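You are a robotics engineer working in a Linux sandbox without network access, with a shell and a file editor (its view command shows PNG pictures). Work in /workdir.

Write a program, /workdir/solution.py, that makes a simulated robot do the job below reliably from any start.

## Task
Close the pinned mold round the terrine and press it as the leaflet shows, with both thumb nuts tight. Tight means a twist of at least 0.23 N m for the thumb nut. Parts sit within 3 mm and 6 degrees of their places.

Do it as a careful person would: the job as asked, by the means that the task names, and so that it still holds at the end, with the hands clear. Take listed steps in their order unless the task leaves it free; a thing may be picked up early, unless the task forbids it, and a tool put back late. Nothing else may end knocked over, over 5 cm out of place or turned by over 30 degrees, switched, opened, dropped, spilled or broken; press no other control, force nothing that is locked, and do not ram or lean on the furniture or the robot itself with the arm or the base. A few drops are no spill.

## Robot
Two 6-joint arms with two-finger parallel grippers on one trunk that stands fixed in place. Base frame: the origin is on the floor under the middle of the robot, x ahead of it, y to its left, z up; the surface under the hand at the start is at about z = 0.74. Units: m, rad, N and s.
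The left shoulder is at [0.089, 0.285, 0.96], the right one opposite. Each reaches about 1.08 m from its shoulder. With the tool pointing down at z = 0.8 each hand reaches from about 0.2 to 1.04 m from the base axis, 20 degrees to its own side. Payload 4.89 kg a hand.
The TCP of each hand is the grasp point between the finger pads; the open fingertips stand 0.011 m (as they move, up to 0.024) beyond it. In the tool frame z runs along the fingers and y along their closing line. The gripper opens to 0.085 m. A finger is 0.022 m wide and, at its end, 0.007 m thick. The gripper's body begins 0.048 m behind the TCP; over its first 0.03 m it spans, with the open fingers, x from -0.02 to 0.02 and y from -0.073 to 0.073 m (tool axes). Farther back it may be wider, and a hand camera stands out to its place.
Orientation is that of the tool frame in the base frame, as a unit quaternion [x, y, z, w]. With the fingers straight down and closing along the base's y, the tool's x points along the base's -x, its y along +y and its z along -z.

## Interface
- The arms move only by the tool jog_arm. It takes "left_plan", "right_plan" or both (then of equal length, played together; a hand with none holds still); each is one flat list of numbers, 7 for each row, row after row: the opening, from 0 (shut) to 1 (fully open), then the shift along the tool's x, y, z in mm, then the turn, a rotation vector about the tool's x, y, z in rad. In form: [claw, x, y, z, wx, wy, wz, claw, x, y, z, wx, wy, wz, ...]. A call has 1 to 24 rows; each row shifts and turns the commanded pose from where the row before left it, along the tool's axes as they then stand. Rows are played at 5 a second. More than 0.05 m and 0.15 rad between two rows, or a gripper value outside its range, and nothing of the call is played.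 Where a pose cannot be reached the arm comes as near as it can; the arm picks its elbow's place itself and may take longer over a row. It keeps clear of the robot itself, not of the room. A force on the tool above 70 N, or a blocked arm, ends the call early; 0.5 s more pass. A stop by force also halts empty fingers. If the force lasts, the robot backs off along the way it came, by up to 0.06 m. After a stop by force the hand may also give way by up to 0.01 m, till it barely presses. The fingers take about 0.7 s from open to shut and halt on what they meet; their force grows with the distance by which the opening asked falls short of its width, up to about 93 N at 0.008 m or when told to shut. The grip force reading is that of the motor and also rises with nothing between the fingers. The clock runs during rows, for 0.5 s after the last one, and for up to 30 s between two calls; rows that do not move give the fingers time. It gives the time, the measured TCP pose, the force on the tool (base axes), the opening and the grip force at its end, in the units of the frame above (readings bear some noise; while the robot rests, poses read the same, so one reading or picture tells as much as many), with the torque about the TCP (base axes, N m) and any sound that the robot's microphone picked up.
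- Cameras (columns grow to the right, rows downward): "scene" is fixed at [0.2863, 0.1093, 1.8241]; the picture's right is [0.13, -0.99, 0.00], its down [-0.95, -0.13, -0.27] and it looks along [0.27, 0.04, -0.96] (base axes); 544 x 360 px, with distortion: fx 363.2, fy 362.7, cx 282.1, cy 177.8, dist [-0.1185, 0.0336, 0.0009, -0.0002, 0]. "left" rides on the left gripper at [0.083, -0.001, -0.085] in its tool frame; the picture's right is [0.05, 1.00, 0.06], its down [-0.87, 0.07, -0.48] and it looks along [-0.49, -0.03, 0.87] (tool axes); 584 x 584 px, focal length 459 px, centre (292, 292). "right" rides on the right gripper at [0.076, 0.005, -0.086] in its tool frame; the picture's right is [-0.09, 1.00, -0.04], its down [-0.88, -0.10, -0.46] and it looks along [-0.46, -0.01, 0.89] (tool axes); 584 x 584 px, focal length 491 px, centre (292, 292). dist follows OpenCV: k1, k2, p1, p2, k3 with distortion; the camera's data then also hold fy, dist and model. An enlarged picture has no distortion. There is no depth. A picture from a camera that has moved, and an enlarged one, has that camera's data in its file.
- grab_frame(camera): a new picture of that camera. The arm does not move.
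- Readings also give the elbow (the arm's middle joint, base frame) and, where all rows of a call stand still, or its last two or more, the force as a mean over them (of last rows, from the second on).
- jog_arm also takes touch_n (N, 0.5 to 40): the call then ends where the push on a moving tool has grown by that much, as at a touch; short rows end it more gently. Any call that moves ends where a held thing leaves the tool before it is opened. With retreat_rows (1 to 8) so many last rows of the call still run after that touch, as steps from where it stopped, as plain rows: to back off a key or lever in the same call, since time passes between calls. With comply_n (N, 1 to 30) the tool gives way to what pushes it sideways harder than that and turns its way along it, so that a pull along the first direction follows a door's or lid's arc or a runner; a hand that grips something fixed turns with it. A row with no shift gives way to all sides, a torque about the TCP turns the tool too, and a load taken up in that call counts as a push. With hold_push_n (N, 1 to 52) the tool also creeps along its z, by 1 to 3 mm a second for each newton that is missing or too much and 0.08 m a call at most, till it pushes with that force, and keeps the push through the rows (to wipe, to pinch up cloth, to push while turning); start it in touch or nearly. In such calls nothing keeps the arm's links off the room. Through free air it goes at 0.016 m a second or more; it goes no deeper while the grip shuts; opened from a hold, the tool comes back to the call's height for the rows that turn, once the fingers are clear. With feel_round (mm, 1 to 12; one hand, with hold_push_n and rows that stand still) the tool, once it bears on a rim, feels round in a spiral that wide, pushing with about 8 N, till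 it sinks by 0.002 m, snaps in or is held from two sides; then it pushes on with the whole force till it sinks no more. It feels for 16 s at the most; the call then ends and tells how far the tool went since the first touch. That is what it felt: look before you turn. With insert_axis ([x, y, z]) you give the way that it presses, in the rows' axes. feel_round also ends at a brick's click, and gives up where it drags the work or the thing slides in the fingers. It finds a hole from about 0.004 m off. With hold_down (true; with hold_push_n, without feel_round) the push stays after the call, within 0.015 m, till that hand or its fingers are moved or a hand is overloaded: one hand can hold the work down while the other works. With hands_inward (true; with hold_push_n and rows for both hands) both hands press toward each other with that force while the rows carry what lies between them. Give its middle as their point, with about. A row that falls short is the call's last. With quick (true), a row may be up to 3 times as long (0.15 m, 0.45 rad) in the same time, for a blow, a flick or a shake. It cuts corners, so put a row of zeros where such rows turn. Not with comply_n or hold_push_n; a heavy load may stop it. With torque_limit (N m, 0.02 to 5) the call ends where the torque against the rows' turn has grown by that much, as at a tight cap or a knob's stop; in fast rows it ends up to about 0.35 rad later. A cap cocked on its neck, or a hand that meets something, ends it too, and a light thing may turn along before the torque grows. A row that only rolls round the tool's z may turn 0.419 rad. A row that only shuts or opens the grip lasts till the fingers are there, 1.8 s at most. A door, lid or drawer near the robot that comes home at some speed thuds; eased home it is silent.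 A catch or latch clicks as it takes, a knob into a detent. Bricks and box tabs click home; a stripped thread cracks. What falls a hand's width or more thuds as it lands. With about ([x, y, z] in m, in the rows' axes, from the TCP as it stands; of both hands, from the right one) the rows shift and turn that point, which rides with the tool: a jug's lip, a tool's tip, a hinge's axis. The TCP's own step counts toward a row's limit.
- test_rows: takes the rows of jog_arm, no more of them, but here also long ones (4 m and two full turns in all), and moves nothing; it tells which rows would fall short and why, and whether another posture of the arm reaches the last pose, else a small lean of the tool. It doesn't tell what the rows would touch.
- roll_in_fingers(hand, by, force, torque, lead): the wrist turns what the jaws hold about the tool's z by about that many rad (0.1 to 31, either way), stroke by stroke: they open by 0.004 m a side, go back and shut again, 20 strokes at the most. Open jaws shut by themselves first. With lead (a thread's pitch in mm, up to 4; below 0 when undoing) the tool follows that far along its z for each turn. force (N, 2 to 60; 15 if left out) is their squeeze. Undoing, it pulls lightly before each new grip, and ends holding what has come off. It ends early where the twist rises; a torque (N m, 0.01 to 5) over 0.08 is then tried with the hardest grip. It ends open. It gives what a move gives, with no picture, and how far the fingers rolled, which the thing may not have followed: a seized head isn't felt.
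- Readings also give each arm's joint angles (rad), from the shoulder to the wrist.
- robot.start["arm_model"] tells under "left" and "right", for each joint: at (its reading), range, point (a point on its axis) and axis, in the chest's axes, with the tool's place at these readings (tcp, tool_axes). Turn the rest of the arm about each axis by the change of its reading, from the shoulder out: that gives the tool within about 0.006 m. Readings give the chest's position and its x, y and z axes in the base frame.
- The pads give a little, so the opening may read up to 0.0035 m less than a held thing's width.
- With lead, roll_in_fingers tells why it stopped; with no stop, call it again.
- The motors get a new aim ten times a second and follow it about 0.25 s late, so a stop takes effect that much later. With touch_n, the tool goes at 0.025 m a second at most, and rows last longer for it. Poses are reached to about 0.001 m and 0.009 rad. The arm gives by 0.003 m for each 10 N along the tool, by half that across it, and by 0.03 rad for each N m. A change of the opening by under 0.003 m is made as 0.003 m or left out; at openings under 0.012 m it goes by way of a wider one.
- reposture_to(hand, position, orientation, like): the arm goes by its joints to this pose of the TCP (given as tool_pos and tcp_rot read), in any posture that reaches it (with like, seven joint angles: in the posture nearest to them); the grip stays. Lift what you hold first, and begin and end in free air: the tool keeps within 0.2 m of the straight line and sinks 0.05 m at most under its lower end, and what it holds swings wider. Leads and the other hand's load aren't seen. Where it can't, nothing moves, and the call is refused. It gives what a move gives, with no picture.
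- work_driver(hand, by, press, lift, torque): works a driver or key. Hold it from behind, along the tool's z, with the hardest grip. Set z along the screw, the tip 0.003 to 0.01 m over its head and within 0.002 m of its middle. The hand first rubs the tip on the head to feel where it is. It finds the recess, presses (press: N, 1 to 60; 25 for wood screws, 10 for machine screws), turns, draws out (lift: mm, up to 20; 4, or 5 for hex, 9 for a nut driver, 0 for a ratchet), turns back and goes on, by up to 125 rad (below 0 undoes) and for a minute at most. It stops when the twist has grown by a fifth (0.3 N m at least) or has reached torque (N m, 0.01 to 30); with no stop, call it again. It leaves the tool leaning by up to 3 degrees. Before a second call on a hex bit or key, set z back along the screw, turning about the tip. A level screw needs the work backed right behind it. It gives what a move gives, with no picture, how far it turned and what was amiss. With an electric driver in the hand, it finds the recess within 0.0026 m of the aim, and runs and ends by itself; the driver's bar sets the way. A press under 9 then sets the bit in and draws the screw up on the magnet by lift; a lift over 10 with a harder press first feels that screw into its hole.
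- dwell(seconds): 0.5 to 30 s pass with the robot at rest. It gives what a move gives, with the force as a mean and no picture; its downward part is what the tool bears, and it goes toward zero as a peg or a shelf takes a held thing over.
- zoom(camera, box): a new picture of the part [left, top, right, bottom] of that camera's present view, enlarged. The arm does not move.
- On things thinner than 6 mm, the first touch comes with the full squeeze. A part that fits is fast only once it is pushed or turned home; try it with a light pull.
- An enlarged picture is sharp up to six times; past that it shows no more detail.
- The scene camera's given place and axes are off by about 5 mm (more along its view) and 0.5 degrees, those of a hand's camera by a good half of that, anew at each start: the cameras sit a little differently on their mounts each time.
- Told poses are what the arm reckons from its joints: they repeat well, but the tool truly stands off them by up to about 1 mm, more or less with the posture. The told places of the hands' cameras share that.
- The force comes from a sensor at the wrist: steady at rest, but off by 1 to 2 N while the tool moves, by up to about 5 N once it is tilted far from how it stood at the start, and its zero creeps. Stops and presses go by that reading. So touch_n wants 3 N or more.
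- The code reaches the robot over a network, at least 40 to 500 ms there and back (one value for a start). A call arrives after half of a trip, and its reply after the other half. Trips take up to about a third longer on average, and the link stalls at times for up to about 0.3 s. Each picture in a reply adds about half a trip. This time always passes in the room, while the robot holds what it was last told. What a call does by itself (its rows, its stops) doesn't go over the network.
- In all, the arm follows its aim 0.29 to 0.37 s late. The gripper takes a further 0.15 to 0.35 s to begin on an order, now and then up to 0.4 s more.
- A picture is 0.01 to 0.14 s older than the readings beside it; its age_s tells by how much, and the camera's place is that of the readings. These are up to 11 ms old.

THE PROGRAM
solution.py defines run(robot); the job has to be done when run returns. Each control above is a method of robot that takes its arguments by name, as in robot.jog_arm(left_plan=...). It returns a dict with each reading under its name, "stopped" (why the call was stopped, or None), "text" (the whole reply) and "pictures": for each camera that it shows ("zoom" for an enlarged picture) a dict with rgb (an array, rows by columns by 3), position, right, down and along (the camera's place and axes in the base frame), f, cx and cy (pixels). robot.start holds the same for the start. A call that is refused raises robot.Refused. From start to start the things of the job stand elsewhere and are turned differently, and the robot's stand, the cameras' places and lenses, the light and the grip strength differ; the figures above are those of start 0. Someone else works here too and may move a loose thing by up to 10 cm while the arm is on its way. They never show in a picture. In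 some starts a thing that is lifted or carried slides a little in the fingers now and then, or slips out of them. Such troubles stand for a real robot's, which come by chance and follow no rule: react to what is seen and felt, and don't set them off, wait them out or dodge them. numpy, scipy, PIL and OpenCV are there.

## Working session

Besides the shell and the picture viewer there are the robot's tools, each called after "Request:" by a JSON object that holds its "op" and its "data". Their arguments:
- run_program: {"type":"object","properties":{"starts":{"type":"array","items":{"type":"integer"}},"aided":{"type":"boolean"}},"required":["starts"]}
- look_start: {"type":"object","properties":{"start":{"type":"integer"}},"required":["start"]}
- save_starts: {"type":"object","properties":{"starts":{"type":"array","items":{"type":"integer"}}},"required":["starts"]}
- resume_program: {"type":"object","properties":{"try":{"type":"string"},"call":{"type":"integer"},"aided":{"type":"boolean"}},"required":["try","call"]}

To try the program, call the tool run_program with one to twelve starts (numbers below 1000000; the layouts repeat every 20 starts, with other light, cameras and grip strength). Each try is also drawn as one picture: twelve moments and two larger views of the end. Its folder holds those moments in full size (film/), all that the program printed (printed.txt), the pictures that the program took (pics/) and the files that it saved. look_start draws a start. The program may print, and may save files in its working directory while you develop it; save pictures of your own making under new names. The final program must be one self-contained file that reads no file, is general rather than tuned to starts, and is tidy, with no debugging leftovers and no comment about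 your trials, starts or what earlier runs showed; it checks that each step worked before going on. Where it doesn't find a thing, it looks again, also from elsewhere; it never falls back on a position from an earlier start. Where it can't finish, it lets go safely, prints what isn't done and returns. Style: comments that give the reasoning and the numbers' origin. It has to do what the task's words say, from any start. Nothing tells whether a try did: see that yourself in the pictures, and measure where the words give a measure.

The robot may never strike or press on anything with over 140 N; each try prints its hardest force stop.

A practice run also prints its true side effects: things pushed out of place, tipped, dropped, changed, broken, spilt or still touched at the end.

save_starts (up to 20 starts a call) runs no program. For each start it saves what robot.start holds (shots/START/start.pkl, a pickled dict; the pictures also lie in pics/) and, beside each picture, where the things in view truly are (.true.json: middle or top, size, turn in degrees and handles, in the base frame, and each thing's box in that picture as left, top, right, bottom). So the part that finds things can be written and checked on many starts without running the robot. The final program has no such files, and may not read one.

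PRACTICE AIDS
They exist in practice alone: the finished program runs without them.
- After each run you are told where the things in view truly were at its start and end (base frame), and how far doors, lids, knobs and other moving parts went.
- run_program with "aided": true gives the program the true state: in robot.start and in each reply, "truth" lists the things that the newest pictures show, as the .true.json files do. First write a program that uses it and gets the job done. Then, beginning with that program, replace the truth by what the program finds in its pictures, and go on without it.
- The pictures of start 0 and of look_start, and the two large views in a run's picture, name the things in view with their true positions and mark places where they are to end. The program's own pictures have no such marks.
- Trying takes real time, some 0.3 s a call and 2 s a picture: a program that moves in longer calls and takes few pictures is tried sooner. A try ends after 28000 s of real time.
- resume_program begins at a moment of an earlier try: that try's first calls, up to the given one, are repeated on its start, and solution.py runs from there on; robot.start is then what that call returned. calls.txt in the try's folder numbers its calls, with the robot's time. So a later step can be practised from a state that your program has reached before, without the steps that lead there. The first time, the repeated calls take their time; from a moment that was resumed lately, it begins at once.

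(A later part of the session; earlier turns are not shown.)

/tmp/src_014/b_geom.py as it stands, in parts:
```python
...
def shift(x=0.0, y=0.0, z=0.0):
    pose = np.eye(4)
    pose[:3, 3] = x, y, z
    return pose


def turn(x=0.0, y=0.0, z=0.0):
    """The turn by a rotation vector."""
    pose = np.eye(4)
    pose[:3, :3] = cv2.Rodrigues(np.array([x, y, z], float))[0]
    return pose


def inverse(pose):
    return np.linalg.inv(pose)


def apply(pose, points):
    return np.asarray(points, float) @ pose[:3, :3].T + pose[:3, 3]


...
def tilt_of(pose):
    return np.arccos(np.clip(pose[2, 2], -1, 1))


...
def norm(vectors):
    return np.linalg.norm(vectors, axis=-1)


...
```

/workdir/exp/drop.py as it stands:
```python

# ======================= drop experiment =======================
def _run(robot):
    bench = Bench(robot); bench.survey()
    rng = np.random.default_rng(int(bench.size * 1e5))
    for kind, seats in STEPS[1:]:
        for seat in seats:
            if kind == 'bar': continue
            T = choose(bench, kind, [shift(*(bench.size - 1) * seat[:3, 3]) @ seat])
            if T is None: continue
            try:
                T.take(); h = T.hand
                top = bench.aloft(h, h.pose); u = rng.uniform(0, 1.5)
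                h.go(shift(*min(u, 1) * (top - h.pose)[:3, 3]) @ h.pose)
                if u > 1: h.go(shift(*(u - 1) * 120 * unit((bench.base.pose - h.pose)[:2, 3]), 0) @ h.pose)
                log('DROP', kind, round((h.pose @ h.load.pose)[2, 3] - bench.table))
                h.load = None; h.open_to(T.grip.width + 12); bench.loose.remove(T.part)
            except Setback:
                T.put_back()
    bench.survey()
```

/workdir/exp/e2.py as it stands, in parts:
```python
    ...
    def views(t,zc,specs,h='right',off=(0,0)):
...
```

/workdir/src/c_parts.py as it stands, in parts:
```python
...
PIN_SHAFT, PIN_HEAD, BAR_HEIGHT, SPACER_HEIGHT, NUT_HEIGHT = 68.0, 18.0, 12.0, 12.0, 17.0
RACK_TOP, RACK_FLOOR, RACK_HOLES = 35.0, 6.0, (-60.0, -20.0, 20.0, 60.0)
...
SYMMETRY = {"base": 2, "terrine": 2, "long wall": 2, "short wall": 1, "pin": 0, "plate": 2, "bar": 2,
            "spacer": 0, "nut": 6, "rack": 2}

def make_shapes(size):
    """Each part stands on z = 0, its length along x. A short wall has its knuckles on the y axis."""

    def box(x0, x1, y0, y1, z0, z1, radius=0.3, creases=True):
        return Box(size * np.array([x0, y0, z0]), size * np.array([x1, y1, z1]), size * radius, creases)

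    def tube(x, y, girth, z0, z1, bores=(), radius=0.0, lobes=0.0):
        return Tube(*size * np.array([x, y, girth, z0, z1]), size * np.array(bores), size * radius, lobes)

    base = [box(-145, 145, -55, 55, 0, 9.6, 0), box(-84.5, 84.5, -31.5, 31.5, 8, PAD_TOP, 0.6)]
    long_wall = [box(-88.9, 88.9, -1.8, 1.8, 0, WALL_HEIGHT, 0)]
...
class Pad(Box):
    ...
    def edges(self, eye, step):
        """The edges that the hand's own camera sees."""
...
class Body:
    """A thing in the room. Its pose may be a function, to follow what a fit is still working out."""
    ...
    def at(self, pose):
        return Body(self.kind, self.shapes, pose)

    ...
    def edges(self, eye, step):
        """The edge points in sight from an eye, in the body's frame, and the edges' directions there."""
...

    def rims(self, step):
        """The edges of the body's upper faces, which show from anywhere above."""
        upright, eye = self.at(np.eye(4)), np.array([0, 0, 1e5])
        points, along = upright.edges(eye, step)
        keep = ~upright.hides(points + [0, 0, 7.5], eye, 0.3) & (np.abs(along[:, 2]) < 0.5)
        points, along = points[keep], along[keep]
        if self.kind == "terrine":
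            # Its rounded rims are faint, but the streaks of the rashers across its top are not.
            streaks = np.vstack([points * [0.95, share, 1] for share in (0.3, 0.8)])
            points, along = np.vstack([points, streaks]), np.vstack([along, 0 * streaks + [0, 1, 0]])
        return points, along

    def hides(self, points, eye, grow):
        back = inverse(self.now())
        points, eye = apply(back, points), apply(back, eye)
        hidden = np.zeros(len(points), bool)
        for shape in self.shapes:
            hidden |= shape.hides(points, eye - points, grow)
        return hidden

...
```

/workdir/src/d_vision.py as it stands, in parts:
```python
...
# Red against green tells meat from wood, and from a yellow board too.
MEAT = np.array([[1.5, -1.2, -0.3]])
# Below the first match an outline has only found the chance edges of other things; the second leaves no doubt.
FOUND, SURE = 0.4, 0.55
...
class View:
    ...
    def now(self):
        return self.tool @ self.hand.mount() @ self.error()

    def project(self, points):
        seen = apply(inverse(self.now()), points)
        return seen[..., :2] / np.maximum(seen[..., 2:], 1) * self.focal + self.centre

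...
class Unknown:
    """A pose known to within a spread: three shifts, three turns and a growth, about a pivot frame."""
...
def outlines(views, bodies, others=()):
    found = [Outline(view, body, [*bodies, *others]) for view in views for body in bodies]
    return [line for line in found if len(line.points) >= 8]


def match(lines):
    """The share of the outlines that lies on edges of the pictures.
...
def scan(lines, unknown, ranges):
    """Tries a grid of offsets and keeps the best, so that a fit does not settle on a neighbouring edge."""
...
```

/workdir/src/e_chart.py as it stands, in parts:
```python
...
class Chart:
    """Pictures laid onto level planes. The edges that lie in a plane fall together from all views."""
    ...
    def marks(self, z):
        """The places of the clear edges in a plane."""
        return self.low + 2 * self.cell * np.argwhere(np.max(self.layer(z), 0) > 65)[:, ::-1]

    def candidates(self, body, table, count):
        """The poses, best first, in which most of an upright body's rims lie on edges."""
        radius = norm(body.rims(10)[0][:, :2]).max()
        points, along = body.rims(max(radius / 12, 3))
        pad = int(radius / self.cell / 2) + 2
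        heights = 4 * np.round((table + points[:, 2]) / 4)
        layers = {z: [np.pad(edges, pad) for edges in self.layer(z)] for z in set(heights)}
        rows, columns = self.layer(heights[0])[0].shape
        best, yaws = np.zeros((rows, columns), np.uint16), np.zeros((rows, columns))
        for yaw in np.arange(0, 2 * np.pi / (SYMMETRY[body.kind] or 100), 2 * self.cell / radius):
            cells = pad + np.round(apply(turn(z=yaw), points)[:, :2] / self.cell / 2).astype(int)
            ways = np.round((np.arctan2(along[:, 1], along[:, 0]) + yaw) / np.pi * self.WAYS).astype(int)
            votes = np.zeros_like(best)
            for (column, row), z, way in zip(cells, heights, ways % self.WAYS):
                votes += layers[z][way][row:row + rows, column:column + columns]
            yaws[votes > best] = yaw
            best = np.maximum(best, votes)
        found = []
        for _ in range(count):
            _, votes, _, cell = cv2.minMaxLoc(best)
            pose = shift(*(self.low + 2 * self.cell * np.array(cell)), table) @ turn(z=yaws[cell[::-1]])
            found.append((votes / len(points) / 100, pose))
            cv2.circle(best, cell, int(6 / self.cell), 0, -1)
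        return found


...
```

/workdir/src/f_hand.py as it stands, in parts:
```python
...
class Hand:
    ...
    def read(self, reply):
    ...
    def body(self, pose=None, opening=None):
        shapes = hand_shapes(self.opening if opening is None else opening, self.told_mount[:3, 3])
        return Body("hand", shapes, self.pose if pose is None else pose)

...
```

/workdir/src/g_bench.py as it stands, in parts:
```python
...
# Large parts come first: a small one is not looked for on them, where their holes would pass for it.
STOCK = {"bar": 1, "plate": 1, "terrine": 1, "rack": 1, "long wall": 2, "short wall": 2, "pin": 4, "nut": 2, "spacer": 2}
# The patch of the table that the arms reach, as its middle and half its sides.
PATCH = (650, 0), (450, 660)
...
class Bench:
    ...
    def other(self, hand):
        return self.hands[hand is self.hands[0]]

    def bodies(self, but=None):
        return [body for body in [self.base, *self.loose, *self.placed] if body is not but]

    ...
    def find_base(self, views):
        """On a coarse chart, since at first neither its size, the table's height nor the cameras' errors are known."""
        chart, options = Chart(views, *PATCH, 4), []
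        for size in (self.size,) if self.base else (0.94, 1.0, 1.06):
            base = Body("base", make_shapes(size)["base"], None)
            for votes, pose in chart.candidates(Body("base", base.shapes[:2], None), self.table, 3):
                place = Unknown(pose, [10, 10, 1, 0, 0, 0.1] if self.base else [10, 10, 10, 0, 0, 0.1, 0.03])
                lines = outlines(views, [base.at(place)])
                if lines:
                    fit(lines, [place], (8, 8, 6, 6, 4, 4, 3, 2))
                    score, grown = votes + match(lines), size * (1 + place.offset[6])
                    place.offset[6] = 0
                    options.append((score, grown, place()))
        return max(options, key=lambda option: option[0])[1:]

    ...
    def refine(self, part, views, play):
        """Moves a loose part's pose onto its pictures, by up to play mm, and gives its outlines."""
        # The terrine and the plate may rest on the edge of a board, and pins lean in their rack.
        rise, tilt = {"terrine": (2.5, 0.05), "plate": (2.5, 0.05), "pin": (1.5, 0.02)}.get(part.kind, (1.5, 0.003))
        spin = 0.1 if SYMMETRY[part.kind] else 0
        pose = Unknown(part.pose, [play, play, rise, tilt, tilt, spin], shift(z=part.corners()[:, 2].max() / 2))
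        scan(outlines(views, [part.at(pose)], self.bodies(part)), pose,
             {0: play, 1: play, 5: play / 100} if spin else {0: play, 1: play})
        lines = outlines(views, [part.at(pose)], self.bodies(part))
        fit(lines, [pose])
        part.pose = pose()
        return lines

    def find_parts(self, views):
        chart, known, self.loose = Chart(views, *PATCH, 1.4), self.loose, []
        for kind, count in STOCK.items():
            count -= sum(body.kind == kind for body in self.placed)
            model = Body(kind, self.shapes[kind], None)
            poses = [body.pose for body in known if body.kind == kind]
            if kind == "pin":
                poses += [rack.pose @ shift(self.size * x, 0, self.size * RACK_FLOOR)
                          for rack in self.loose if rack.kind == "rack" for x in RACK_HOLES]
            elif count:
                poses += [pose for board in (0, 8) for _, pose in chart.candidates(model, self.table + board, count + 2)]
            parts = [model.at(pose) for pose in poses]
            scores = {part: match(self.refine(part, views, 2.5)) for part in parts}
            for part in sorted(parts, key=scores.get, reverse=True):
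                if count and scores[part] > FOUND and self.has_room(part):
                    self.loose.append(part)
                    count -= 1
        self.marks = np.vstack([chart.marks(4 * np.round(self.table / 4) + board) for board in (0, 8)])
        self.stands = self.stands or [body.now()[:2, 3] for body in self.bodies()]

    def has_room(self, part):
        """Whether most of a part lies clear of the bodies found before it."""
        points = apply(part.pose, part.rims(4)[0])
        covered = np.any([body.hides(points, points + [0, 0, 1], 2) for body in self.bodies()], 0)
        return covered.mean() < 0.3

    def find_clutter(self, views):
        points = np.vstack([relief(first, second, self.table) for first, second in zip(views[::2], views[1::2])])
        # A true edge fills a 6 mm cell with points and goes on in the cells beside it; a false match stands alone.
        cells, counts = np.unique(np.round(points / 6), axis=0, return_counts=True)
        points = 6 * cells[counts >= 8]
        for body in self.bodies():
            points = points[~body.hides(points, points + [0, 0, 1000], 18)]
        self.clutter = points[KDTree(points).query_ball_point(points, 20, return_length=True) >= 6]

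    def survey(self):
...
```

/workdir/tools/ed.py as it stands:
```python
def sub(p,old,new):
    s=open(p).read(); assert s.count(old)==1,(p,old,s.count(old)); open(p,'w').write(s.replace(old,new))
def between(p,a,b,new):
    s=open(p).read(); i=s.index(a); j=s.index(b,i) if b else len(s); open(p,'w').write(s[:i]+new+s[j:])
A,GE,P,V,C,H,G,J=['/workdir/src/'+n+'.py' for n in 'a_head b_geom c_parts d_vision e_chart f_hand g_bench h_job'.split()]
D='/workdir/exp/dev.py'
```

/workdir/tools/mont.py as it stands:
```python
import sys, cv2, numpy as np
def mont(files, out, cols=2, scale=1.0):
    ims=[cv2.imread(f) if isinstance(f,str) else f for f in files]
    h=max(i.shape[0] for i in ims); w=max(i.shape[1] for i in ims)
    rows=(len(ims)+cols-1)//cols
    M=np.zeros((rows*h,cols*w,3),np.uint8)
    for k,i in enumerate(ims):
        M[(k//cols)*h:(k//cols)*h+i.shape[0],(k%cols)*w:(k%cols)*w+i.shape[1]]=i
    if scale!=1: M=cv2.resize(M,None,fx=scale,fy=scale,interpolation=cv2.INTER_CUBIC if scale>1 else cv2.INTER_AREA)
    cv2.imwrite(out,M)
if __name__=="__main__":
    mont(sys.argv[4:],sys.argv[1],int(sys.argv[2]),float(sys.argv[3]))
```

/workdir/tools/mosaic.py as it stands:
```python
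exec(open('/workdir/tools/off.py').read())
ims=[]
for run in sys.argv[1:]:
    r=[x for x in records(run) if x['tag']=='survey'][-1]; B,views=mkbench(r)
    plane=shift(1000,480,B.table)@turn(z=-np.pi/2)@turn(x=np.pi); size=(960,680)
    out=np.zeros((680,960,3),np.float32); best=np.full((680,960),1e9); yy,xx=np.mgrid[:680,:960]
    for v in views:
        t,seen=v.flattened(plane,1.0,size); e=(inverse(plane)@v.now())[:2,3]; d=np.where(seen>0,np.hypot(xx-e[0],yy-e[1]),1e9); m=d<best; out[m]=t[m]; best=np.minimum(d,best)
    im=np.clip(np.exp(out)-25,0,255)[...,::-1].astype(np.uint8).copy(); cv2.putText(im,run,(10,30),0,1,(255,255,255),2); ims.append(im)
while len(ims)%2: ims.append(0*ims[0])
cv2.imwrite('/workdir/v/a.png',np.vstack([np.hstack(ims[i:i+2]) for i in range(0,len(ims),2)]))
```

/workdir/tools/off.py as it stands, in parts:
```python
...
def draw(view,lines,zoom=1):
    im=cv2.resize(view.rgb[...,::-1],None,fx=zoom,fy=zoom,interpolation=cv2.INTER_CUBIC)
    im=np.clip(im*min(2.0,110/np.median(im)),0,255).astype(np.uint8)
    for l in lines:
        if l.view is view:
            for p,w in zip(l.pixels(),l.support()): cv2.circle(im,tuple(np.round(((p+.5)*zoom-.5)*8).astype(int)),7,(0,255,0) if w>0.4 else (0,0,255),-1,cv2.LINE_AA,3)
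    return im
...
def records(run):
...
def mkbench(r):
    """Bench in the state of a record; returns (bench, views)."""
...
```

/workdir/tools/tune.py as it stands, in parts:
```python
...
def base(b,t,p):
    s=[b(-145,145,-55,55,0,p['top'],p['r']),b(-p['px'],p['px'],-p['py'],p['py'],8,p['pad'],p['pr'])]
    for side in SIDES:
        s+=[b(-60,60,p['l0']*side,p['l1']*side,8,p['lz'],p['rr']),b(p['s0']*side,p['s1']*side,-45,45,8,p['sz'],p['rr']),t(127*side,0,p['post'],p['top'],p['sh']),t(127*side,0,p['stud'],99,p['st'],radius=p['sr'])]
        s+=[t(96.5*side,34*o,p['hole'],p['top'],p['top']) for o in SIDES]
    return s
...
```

View /workdir/v/a.png

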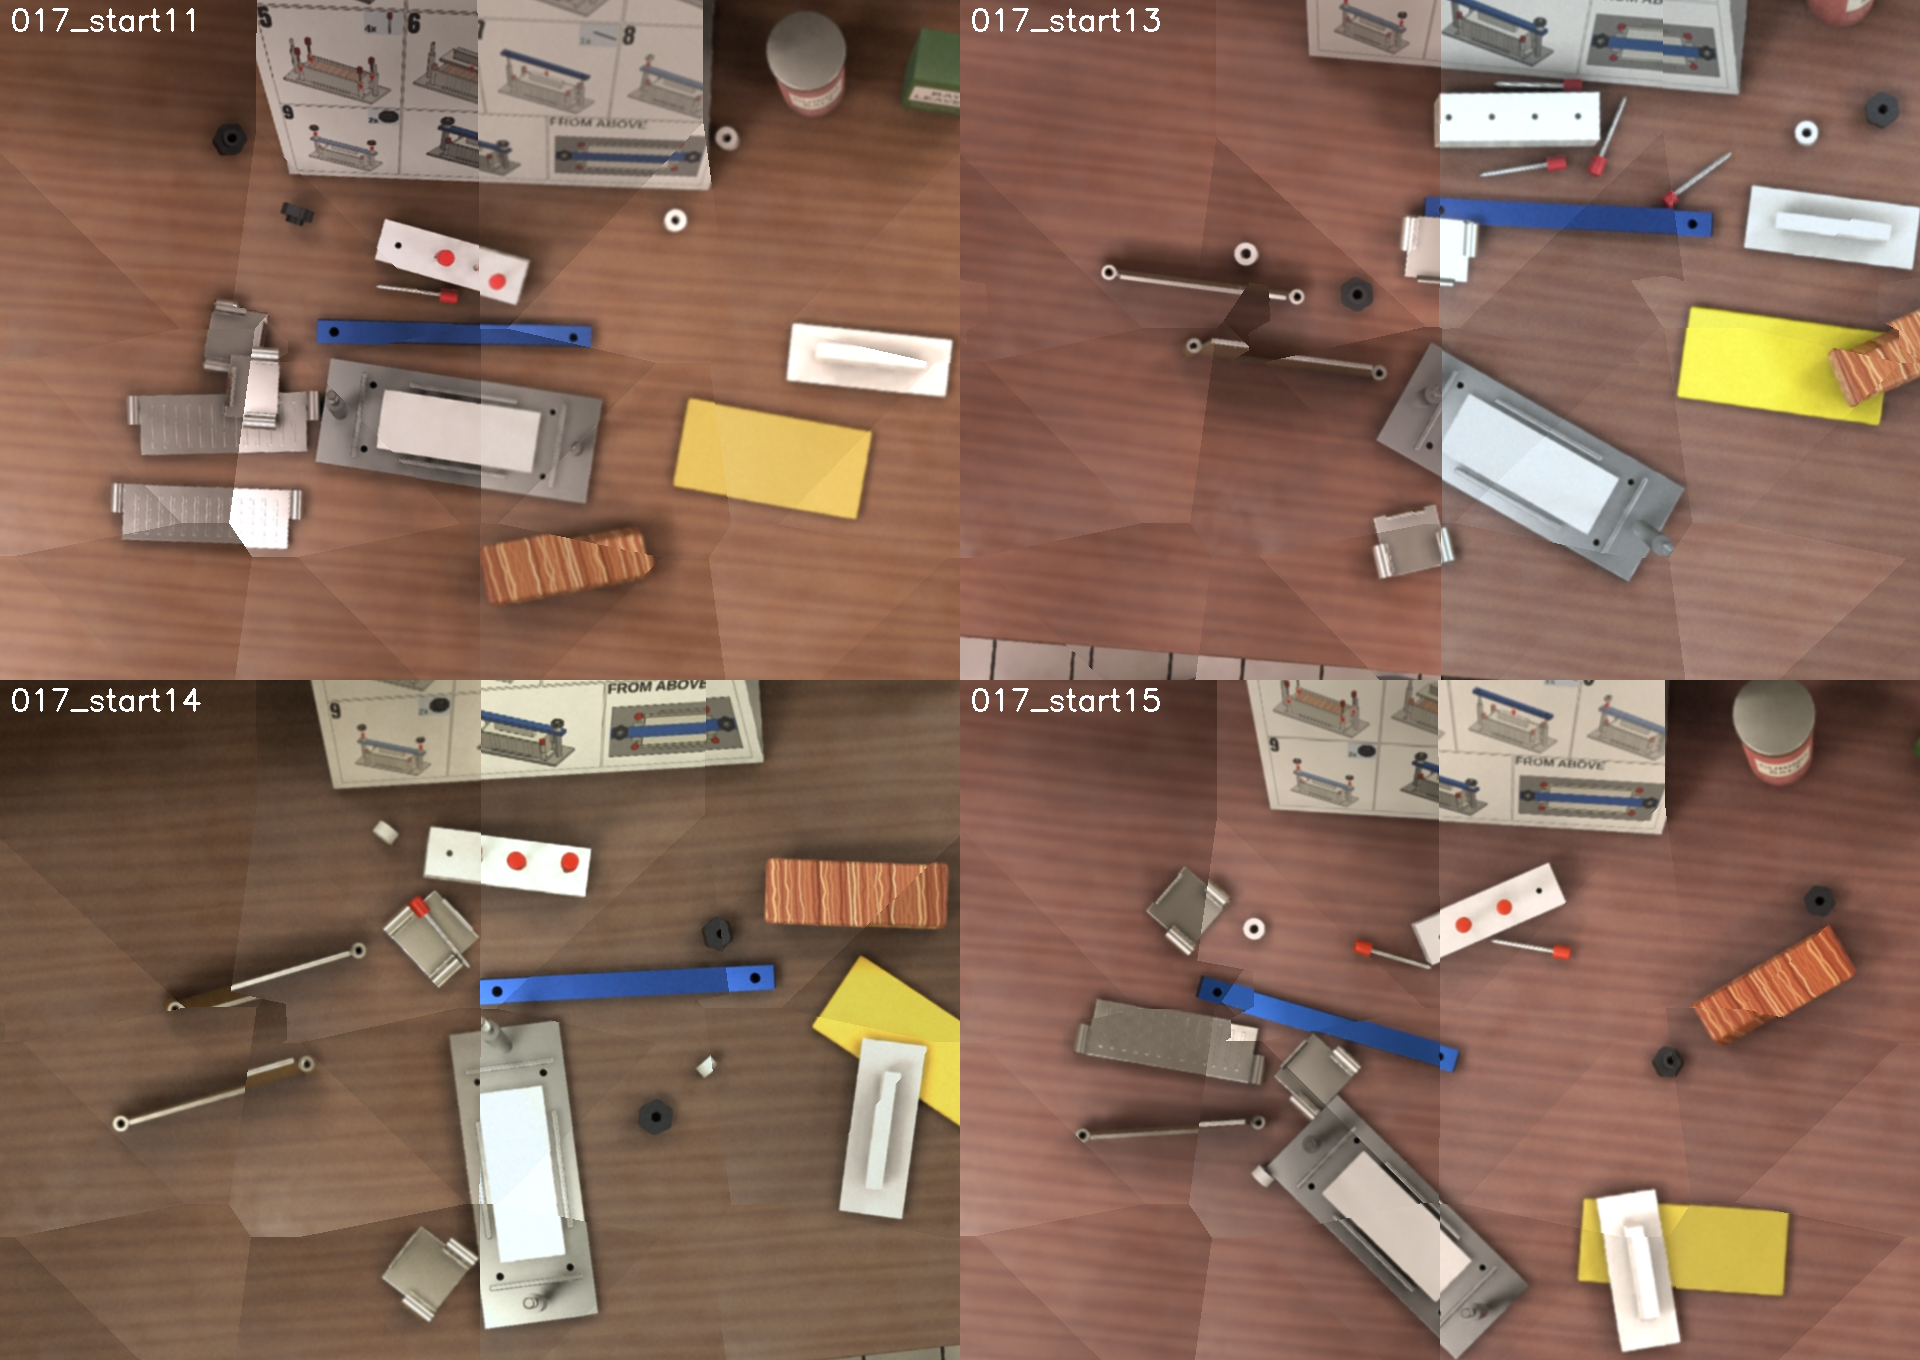

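```bash
cd /workdir && cp -r src /tmp/src_before_fallen && cat > /tmp/e.py <<'EOF'
exec(open('/workdir/tools/ed.py').read())
sub(P,'''

def make_shapes(size):''','''
# How the parts that can fall over come to lie. A pin lies on its head and its tip, a nut on two of its lobes.
UPRIGHT, ON_SIDE, ON_FRONT, ON_BACK = np.eye(4), turn(x=np.pi / 2), turn(y=np.pi / 2), turn(y=-np.pi / 2)
ON_TIP, ON_LOBES = turn(y=np.arccos(4.4 / PIN_SHAFT)), ON_FRONT @ turn(z=np.pi / 6)
FALLEN = {"long wall": [ON_SIDE], "short wall": [ON_FRONT, ON_BACK], "pin": [ON_TIP], "spacer": [ON_FRONT], "nut": [ON_LOBES]}


def make_shapes(size):''')
between(P,'    def rims(self, step):','        if self.kind == "terrine":','''    def middle(self):
        corners = self.corners()
        return apply(self.now(), (corners.min(0) + corners.max(0)) / 2)

    def resting(self, rest):
        """The body turned as given, and set on z = 0 with its middle over the origin."""
        return self.at(shift(*-self.at(rest).middle()[:2], -apply(rest, self.corners())[:, 2].min()) @ rest)

    def rims(self, step):
        """The edges of the body's upper faces, which show from anywhere above, and their directions, in the room's frame."""
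        pose, eye = self.now(), self.middle() + [0, 0, 1e5]
        points, along = self.edges(eye, step)
        points, along = apply(pose, points), along @ pose[:3, :3].T
        keep = ~self.hides(points + [0, 0, 7.5], eye, 0.3) & (np.abs(along[:, 2]) < 0.7)
        points, along = points[keep], along[keep]
''')
sub(C,"most of an upright body's rims lie on edges","most of a resting body's rims lie on edges")
sub(C,'''        for yaw in np.arange(0, 2 * np.pi / (SYMMETRY[body.kind] or 100), 2 * self.cell / radius):
''','''        symmetry = 1 if tilt_of(body.pose) else SYMMETRY[body.kind] or 100
        for yaw in np.arange(0, 2 * np.pi / symmetry, 2 * self.cell / radius):
''')
sub(C,'@ turn(z=yaws[cell[::-1]])\n','@ turn(z=yaws[cell[::-1]]) @ body.pose\n')
sub(G,'Body("base", base.shapes[:2], None)','Body("base", base.shapes[:2], UPRIGHT)')
between(G,'        # The terrine and the plate may rest','        scan(outlines(views, [part.at(pose)]','''        # The terrine and the plate may rest on the edge of a board, pins lean in their rack, and what fell may lie on anything.
        rise, tilt = {"terrine": (2.5, 0.05), "plate": (2.5, 0.05), "pin": (1.5, 0.02)}.get(part.kind, (1.5, 0.003))
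        spin = 0.1 if SYMMETRY[part.kind] else 0
        if tilt_of(part.pose) > 1:
            rise, tilt, spin = 4, 0.05, 0.1
        pose = Unknown(part.pose, [play, play, rise, tilt, tilt, spin], inverse(part.pose) @ shift(*part.middle()))
''')
between(G,'    def find_parts(self, views):','        self.marks = np.vstack','''    def find_parts(self, views):
        chart, known, self.loose = Chart(views, *PATCH, 1.4), self.loose, []
        for kind, count in STOCK.items():
            count -= sum(body.kind == kind for body in self.placed)
            model, rests = Body(kind, self.shapes[kind], None), FALLEN.get(kind, [])
            poses = [body.pose for body in known if body.kind == kind]
            if kind == "pin":
                poses += [rack.pose @ shift(self.size * x, 0, self.size * RACK_FLOOR)
                          for rack in self.loose if rack.kind == "rack" for x in RACK_HOLES]
            else:
                rests = [UPRIGHT, *rests]
            for rest, board in itertools.product(rests if count else (), (0, 8)):
                poses += [pose for _, pose in chart.candidates(model.resting(rest), self.table + board, count + 2)]
            parts = [model.at(pose) for pose in poses]
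            scores = {part: match(self.refine(part, views, 2.5)) for part in parts}
            for part in sorted(parts, key=scores.get, reverse=True):
                if count and scores[part] > FOUND and self.has_room(part):
                    self.loose.append(part)
                    count -= 1
''')
sub(G,'points = apply(part.pose, part.rims(4)[0])','points = part.rims(4)[0]')
EOF
python3 /tmp/e.py; cat > tools/fp.py <<'EOF'
"""Offline find_parts on survey records: run[:index]; lists accepted parts and the best rejected ones."""
exec(open('/workdir/tools/off.py').read())
_ref=Bench.refine; SC={}
def ref(s,part,*a):
    L=_ref(s,part,*a); SC[part]=match(L); return L
Bench.refine=ref
def show(p,B): m=p.middle(); return f"{'F' if tilt_of(p.pose)>1 else ''}({m[0]:.0f},{m[1]:.0f},{m[2]-B.table:.0f}){100*SC[p]:.0f}"
def surveyed(arg):
    run,_,i=arg.partition(':'); r=[x for x in records(run) if x['tag']=='survey'][int(i or -1)]; B,views=mkbench(r); B.loose=[]; SC.clear()
    B.find_parts(views[::2]); return B,views,r
if sys.argv[0].endswith('fp.py'):
  for arg in sys.argv[1:]:
    t0=time.time(); B,views,r=surveyed(arg); print('==',arg,len(B.loose),round(time.time()-t0))
    for k in STOCK:
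        acc=[p for p in B.loose if p.kind==k]; rej=sorted([p for p in SC if p.kind==k and p not in acc and B.has_room(p)],key=SC.get)[::-1]
        alt=sorted([p for p in SC if p.kind==k and any(norm(p.middle()[:2]-q.middle()[:2])<40 and abs(p.pose[2,:3]@q.pose[2,:3]-1)>.3 for q in acc)],key=SC.get)[::-1]
        if k in FALLEN or not acc or SC[acc[0]]<.6: print('  ',k[:5],*[show(p,B) for p in acc],'| rej',*[show(p,B) for p in rej[:1]],'| alt',*[show(p,B) for p in alt[:1]])
EOF
python3 tools/fp.py 017_start{10,11,13} > /tmp/a.txt & python3 tools/fp.py 017_start{14,15} 017_start10:0 016_start47:1 > /tmp/b.txt; wait; cat /tmp/a.txt /tmp/b.txt
```

```text
== 017_start10 16 17
   plate (845,-98,23)44 | rej (895,-181,26)41 | alt
   terri (689,-351,24)45 | rej (685,-361,23)31 | alt
   long  (772,290,28)67 (647,300,27)67 | rej (646,300,35)50 | alt
   short F(589,147,8)54 F(660,172,7)52 | rej (909,-25,37)32 | alt F(589,146,9)49
   pin (837,-117,47)82 (842,-79,46)80 (846,-40,46)76 F(800,-155,4)61 | rej F(387,622,5)55 | alt (830,-155,46)6
   nut (854,244,7)84 (452,194,6)82 | rej F(900,-477,15)44 | alt
   space (872,-307,5)81 (621,-204,4)81 | rej F(229,-312,20)67 | alt
== 017_start11 16 18
   terri (434,-86,26)51 | rej | alt
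   long  F(485,274,7)71 F(577,257,7)71 | rej (833,-111,36)37 | alt
   short F(924,-461,15)47 F(662,244,9)45 | rej F(611,227,18)43 | alt
   pin (726,-28,46)69 (746,44,46)69 (736,8,46)68 F(710,64,5)67 | rej F(993,577,4)55 | alt
   nut (859,252,3)77 (857,256,17)53 | rej F(894,-456,22)46 | alt
   space (779,-193,6)77 (860,-249,6)58 | rej (859,-251,15)51 | alt
== 017_start13 16 17
   long  (718,238,30)64 (637,158,31)62 | rej (637,159,37)51 | alt
   short F(460,29,11)51 F(751,3,16)48 | rej (683,-495,31)36 | alt F(460,26,10)43
   pin F(832,-82,4)70 F(864,-168,5)69 F(821,-256,5)68 F(914,-97,5)59 | rej F(912,-98,12)55 | alt (876,-93,48)21
   nut (887,-439,9)82 (706,84,3)79 | rej (885,-438,16)77 | alt
   space (746,193,6)83 (864,-366,14)76 | rej F(908,-132,10)67 | alt
== 017_start14 16 17
   long  (703,216,30)62 (585,265,31)62 | rej (583,265,36)53 | alt
   short F(410,55,10)51 F(745,48,9)50 | rej (806,-352,40)44 | alt F(411,54,9)47
   pin (809,-89,49)77 (811,-45,48)76 (820,-8,48)73 F(279,484,4)61 | rej F(746,40,10)57 | alt
   nut (747,-237,8)86 (563,-174,8)83 | rej (746,-239,13)61 | alt
   space F(614,-226,9)71 F(846,95,10)58 | rej F(1060,-330,11)51 | alt (614,-226,6)29
== 017_start15 16 18
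   long  F(639,268,6)70 (552,268,28)65 | rej (553,269,36)50 | alt
   short F(773,254,8)55 F(606,126,8)49 | rej F(772,254,15)48 | alt F(772,254,15)48
   pin F(734,-90,5)64 (773,-66,45)63 (759,-32,45)62 F(723,48,6)60 | rej F(310,601,5)49 | alt
   nut (779,-378,7)83 (617,-227,3)72 | rej (778,-378,14)55 | alt
   space (751,185,5)77 F(241,311,9)67 | rej F(505,177,10)58 | alt
== 017_start10:0 15 18
   plate (435,-305,23)55 | rej (845,-99,22)41 | alt
   terri | rej (690,-352,24)39 | alt
   long  (771,281,30)68 (648,297,30)63 | rej (770,281,32)61 | alt
   short (755,148,30)65 (631,142,30)62 | rej (631,142,33)56 | alt
   pin (831,-153,47)80 (842,-79,48)80 (847,-42,48)78 (837,-116,48)77 | rej F(388,624,4)52 | alt
   nut (445,212,8)82 (855,244,9)81 | rej F(883,-205,22)59 | alt
   space (648,-254,7)83 (878,-301,6)81 | rej F(228,-331,19)68 | alt F(877,-301,12)35
== 016_start47:1 15 15
   terri | rej | alt
   long  F(532,301,7)74 (630,349,32)68 | rej (629,347,39)53 | alt
   short F(1023,-471,10)67 (756,289,32)66 | rej (401,244,32)65 | alt F(1031,-476,11)52
   pin (789,2,51)71 (790,45,51)71 (792,88,52)71 (788,-40,52)66 | rej F(894,-170,16)57 | alt
   nut (826,343,8)89 (903,-320,8)88 | rej (825,344,17)86 | alt
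   space (702,233,6)87 (796,-167,6)82 | rej F(1010,-441,21)55 | alt
```

```bash
cd /workdir && cat > /tmp/t.py <<'EOF'
import sys; sys.argv=['x']
exec(open('/workdir/tools/fp.py').read())
def crops(B,views,p,n=6):
    L=outlines(views[::2],[p],B.bodies(p)); out=[]
    for l in L[:n]:
        im=draw(l.view,L,1.4); c=(l.view.project(p.middle())*1.4).astype(int); im=cv2.getRectSubPix(im,(300,300),(int(c[0]),int(c[1]))); cv2.putText(im,f'{match([l]):.2f}',(5,20),0,.6,(255,255,255),2); out.append(im)
    return np.hstack(out+[0*out[0]]*(n-len(out)))
rows=[]
B,views,r=surveyed('017_start10:0'); rows.append(crops(B,views,max([p for p in SC if p.kind=='terrine'],key=SC.get)))
B,views,r=surveyed('017_start10:1'); print([show(p,B) for p in SC if p.kind=='plate'],[show(p,B) for p in B.loose if p.kind=='rack'])
p=Body('plate',B.shapes['plate'],shift(427,-312,B.table+5)@turn(z=np.radians(8))); B.refine(p,views[::2],2.5); print(show(p,B)); rows.append(crops(B,views,p))
cv2.imwrite('/workdir/v/a.png',np.vstack(rows))
EOF
python3 /tmp/t.py
```

```text
['(845,-96,19)42', '(896,-187,18)37', '(844,-107,19)37', '(845,-98,23)44', '(895,-181,26)41', '(845,-118,26)30'] ['(838,-96,16)84']
(428,-311,21)54
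```

View /workdir/v/a.png

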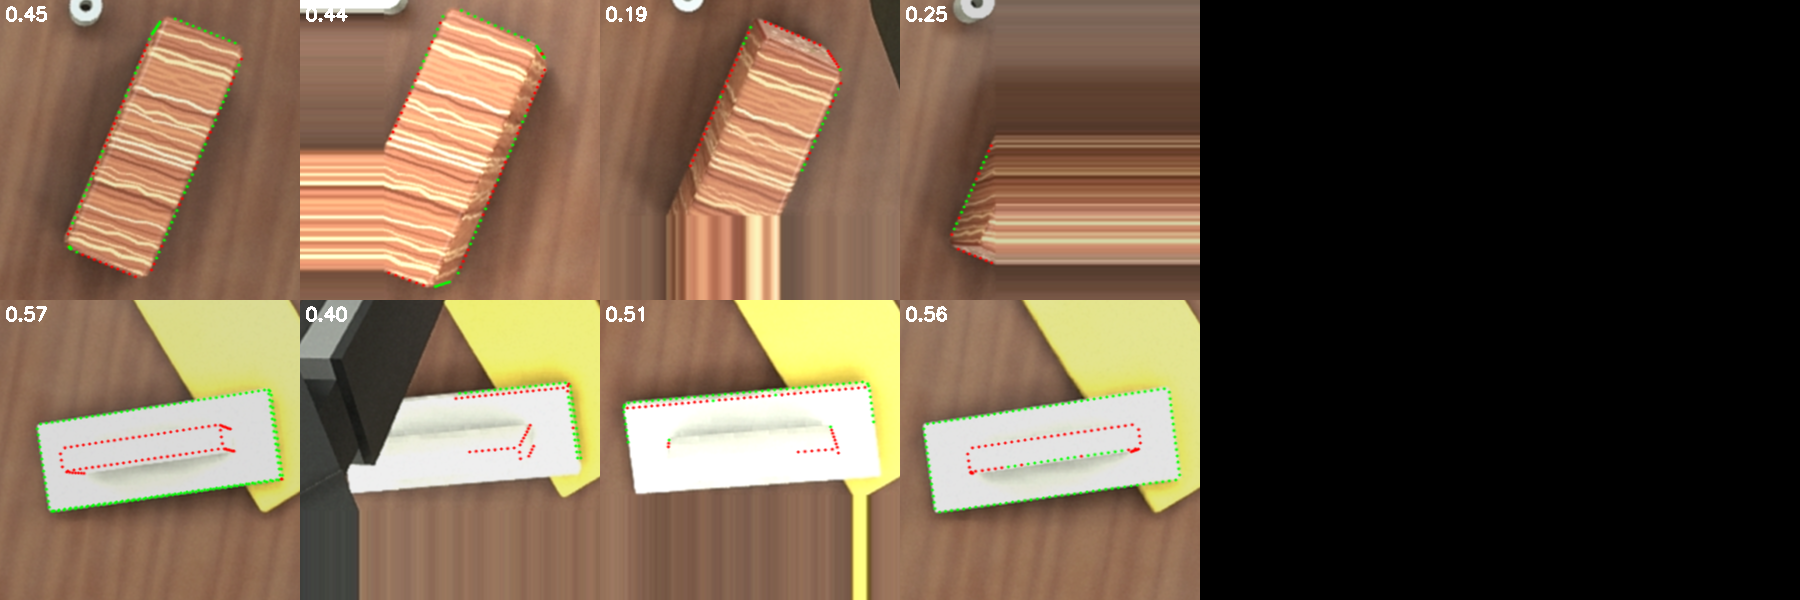

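```bash
cd /workdir && cat > /tmp/e.py <<'EOF'
exec(open('/workdir/tools/ed.py').read())
sub(V,'[[1.5, -1.2, -0.3]]','[[2.5, -2.0, -0.5]]')
sub(G,'{"bar": 1, "plate": 1, "terrine": 1, "rack": 1,','{"bar": 1, "rack": 1, "plate": 1, "terrine": 1,')
sub(C,'def candidates(self, body, table, count):','def candidates(self, body, table, count, others=()):')
sub(C,"""rims lie on edges.""","""rims lie on edges, away from the other bodies.""")
sub(C,'''        found = []
        for _ in range(count):''','''        for other in others:
            cells = (apply(other.pose, other.corners())[:, :2] - self.low) / (2 * self.cell)
            cv2.fillConvexPoly(best, cv2.convexHull(np.int32(cells)), 0)
        found = []
        for _ in range(count):''')
between(G,'    def find_parts(self, views):','    def find_clutter','''    def find_kind(self, chart, kind, count, known):
        """Adds the likeliest parts of one kind to the loose ones; known are those of the last survey."""
        model, rests = Body(kind, self.shapes[kind], None), FALLEN.get(kind, [])
        poses = [body.pose for body in known]
        if kind == "pin":
            poses += [rack.pose @ shift(self.size * x, 0, self.size * RACK_FLOOR)
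                      for rack in self.loose if rack.kind == "rack" for x in RACK_HOLES]
        else:
            rests = [UPRIGHT, *rests]
        for rest, board in itertools.product(rests, (0, 8)):
            poses += [pose for _, pose in chart.candidates(model.resting(rest), self.table + board, count + 3, self.loose)]
        options = []
        for part in map(model.at, poses):
            lines = self.refine(part, chart.views, 2.5)
            if match(lines) > FOUND:
                # Chance edges seldom agree in many views, and a part most likely stands upright near where it was.
                way = min((norm((part.middle() - body.middle())[:2]) for body in known), default=0)
                doubt = 0.3 / len(lines) + 0.1 * tilt_of(part.pose) * (not known) + min(way / 1500, 0.2)
                options.append((match(lines) - doubt, part))
        for _, part in sorted(options, key=lambda option: -option[0]):
            if count and self.has_room(part):
                self.loose.append(part)
                count -= 1

    def find_parts(self, views):
        chart, known, self.loose = Chart(views, *PATCH, 1.4), self.loose, []
        for kind, count in STOCK.items():
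            count -= sum(body.kind == kind for body in self.placed)
            if count:
                self.find_kind(chart, kind, count, [body for body in known if body.kind == kind])
        self.marks = np.vstack([chart.marks(4 * np.round(self.table / 4) + board) for board in (0, 8)])
        self.stands = self.stands or [body.now()[:2, 3] for body in self.bodies()]

    def has_room(self, part):
        """Whether most of a part lies clear of the bodies found before it. One that lies over its like is an echo of it."""
        points = part.rims(4)[0]
        covered = [body.hides(points - [0, 0, 50 * (body.kind == part.kind)], points + [0, 0, 1], 2) for body in self.bodies()]
        return np.any(covered, 0).mean() < 0.3

''')
sub('/workdir/tools/fp.py',"r=[x for x in records(run) if x['tag']=='survey'][int(i or -1)]; B,views=mkbench(r); B.loose=[];","R=[x for x in records(run) if x['tag']=='survey']; r=R[int(i or -1)]; B,views=mkbench(r); B.loose=[] if r is R[0] else [Body(k,B.shapes[k],p) for k,p in R[0]['loose']];")
sub('/workdir/tools/fp.py',"SC[part]=match(L);","SC[part]=match(L); part.n=len(L);")
sub('/workdir/tools/fp.py',"{100*SC[p]:.0f}","{100*SC[p]:.0f}/{p.n}")
sub('/workdir/tools/fp.py',",'| alt',*[show(p,B) for p in alt[:1]]","")
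sub('/workdir/tools/fp.py',"if k in FALLEN or not acc or SC[acc[0]]<.6:","if k=='terrine' or len(acc)<STOCK[k] or any(tilt_of(p.pose)>1 or SC[p]<.6 for p in acc):")
EOF
python3 /tmp/e.py; python3 tools/fp.py 017_start{10,11,13} 016_start72:0 > /tmp/a.txt & python3 tools/fp.py 017_start{14,15} 017_start10:0 016_start47:1 016_start47:0 > /tmp/b.txt; wait; cat /tmp/a.txt /tmp/b.txt
```

```text
== 017_start10 16 21
   plate (428,-312,17)47/4 | rej (895,-181,26)41/3
   terri (688,-351,24)56/3 | rej (685,-361,24)37/3
   short F(589,147,8)54/9 F(660,172,7)52/7 | rej (909,-25,37)32/2
   pin (837,-117,47)80/2 (846,-40,46)75/2 (842,-79,46)75/2 F(800,-155,4)61/6 | rej F(387,622,5)55/2
== 017_start11 16 23
   terri (434,-86,26)60/6 | rej
   long  F(485,274,7)71/6 F(577,257,7)71/6 | rej (833,-111,36)37/5
   short F(662,244,9)45/6 F(611,227,17)41/8 | rej F(924,-461,15)47/1
   pin (746,44,46)70/4 (726,-28,46)70/4 (736,8,46)68/4 F(710,64,5)67/6 | rej F(993,577,4)55/1
   nut (859,252,3)77/3 F(894,-456,22)44/1 | rej F(900,-442,15)42/1
   space (779,-193,6)77/6 (860,-249,6)58/2 | rej F(788,185,17)52/6
== 017_start13 16 22
   terri (650,-474,30)72/3 | rej
   short F(460,29,11)51/4 F(751,3,16)48/4 | rej (961,-56,39)34/2
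   pin F(832,-82,4)70/4 F(864,-168,5)69/4 F(821,-256,5)68/3 F(914,-97,5)59/3 | rej F(909,-57,14)41/3
== 016_start72:0 16 20
   terri (504,-336,34)59/4 | rej (520,-356,34)38/4
== 017_start14 16 22
   terri (784,-376,26)83/3 | rej (782,-392,32)52/3
   short F(410,55,10)51/5 F(745,48,9)50/5 | rej F(248,-344,14)47/2
   pin (811,-45,48)76/4 (809,-89,49)77/3 (820,-8,48)73/3 F(894,102,12)55/3 | rej F(283,482,14)62/1
   space F(614,-226,9)71/5 F(846,95,10)58/6 | rej F(1038,-478,11)80/1
== 017_start15 16 23
   terri (694,-335,23)67/6 | rej (683,-316,23)22/6
   long  F(639,268,6)70/7 (552,268,28)65/6 | rej F(890,-115,16)39/5
   short F(773,254,8)55/5 F(606,126,8)49/6 | rej F(931,-541,17)36/2
   pin F(734,-90,5)64/6 (773,-66,45)63/4 (759,-32,45)62/4 F(723,48,6)60/4 | rej F(310,601,5)49/1
   space (751,185,5)77/6 F(505,177,10)58/6 | rej F(241,311,9)67/1
== 017_start10:0 16 20
   plate (434,-305,23)55/4 | rej (896,-188,21)40/5
   terri (689,-352,26)50/4 | rej (680,-375,23)35/4
== 016_start47:1 15 19
   terri | rej
   long  F(532,301,7)74/6 (630,349,31)68/3 | rej F(913,-128,15)43/3
== 016_start47:0 16 20
   terri (573,-195,34)71/6 | rej (585,-185,34)40/7
```

```bash
cd /workdir && cat > /tmp/e.py <<'EOF'
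exec(open('/workdir/tools/ed.py').read())
between(G,'            if match(lines) > FOUND:\n                # Chance','        for _, part in sorted(options','''            # Chance edges seldom agree in many views, and a part most likely stands upright, or near where it was.
            score = match(lines) - 0.3 / max(len(lines), 1)
            way = min((norm((part.middle() - body.middle())[:2]) for body in known), default=150 * tilt_of(part.pose))
            if score > 0.75 * FOUND:
                options.append((score - min(way, 300) / 1500, part))
''')
EOF
python3 /tmp/e.py; cat > /tmp/t.py <<'EOF'
import sys; sys.argv=['x']
exec(open('/workdir/tools/fp.py').read())
def crops(B,views,p,n=6):
    L=outlines(views[::2],[p],[]); out=[]
    for l in L[:n]:
        im=draw(l.view,L,3); c=(l.view.project(p.middle())*3).astype(int); im=cv2.getRectSubPix(im,(200,200),(int(c[0]),int(c[1]))); cv2.putText(im,f'{match([l]):.2f}',(5,20),0,.6,(255,255,255),2); out.append(im)
    return np.hstack(out+[0*out[0]]*(n-len(out)))
B,views,r=surveyed('017_start11:1'); print([show(p,B) for p in SC if p.kind=='nut' and tilt_of(p.pose)>1])
m=Body('nut',B.shapes['nut'],None).resting(ON_LOBES); ps=[m.at(shift(787,184,B.table)@turn(z=a)@m.pose) for a in np.arange(0,6.28,.15)]
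for p in ps: B.refine(p,views[::2],4)
p=max(ps,key=SC.get); print(show(p,B))
cv2.imwrite('/workdir/v/a.png',crops(B,views,p))
EOF
python3 /tmp/t.py
```

```text
['F(900,-442,15)42/1', 'F(897,-458,14)42/1', 'F(245,596,14)20/1', 'F(894,-474,13)30/1', 'F(843,-179,15)37/5', 'F(897,-441,24)39/1', 'F(894,-456,22)44/1', 'F(891,-475,22)31/1', 'F(248,591,23)20/1', 'F(990,-574,24)19/1']
F(783,182,15)68/6
```

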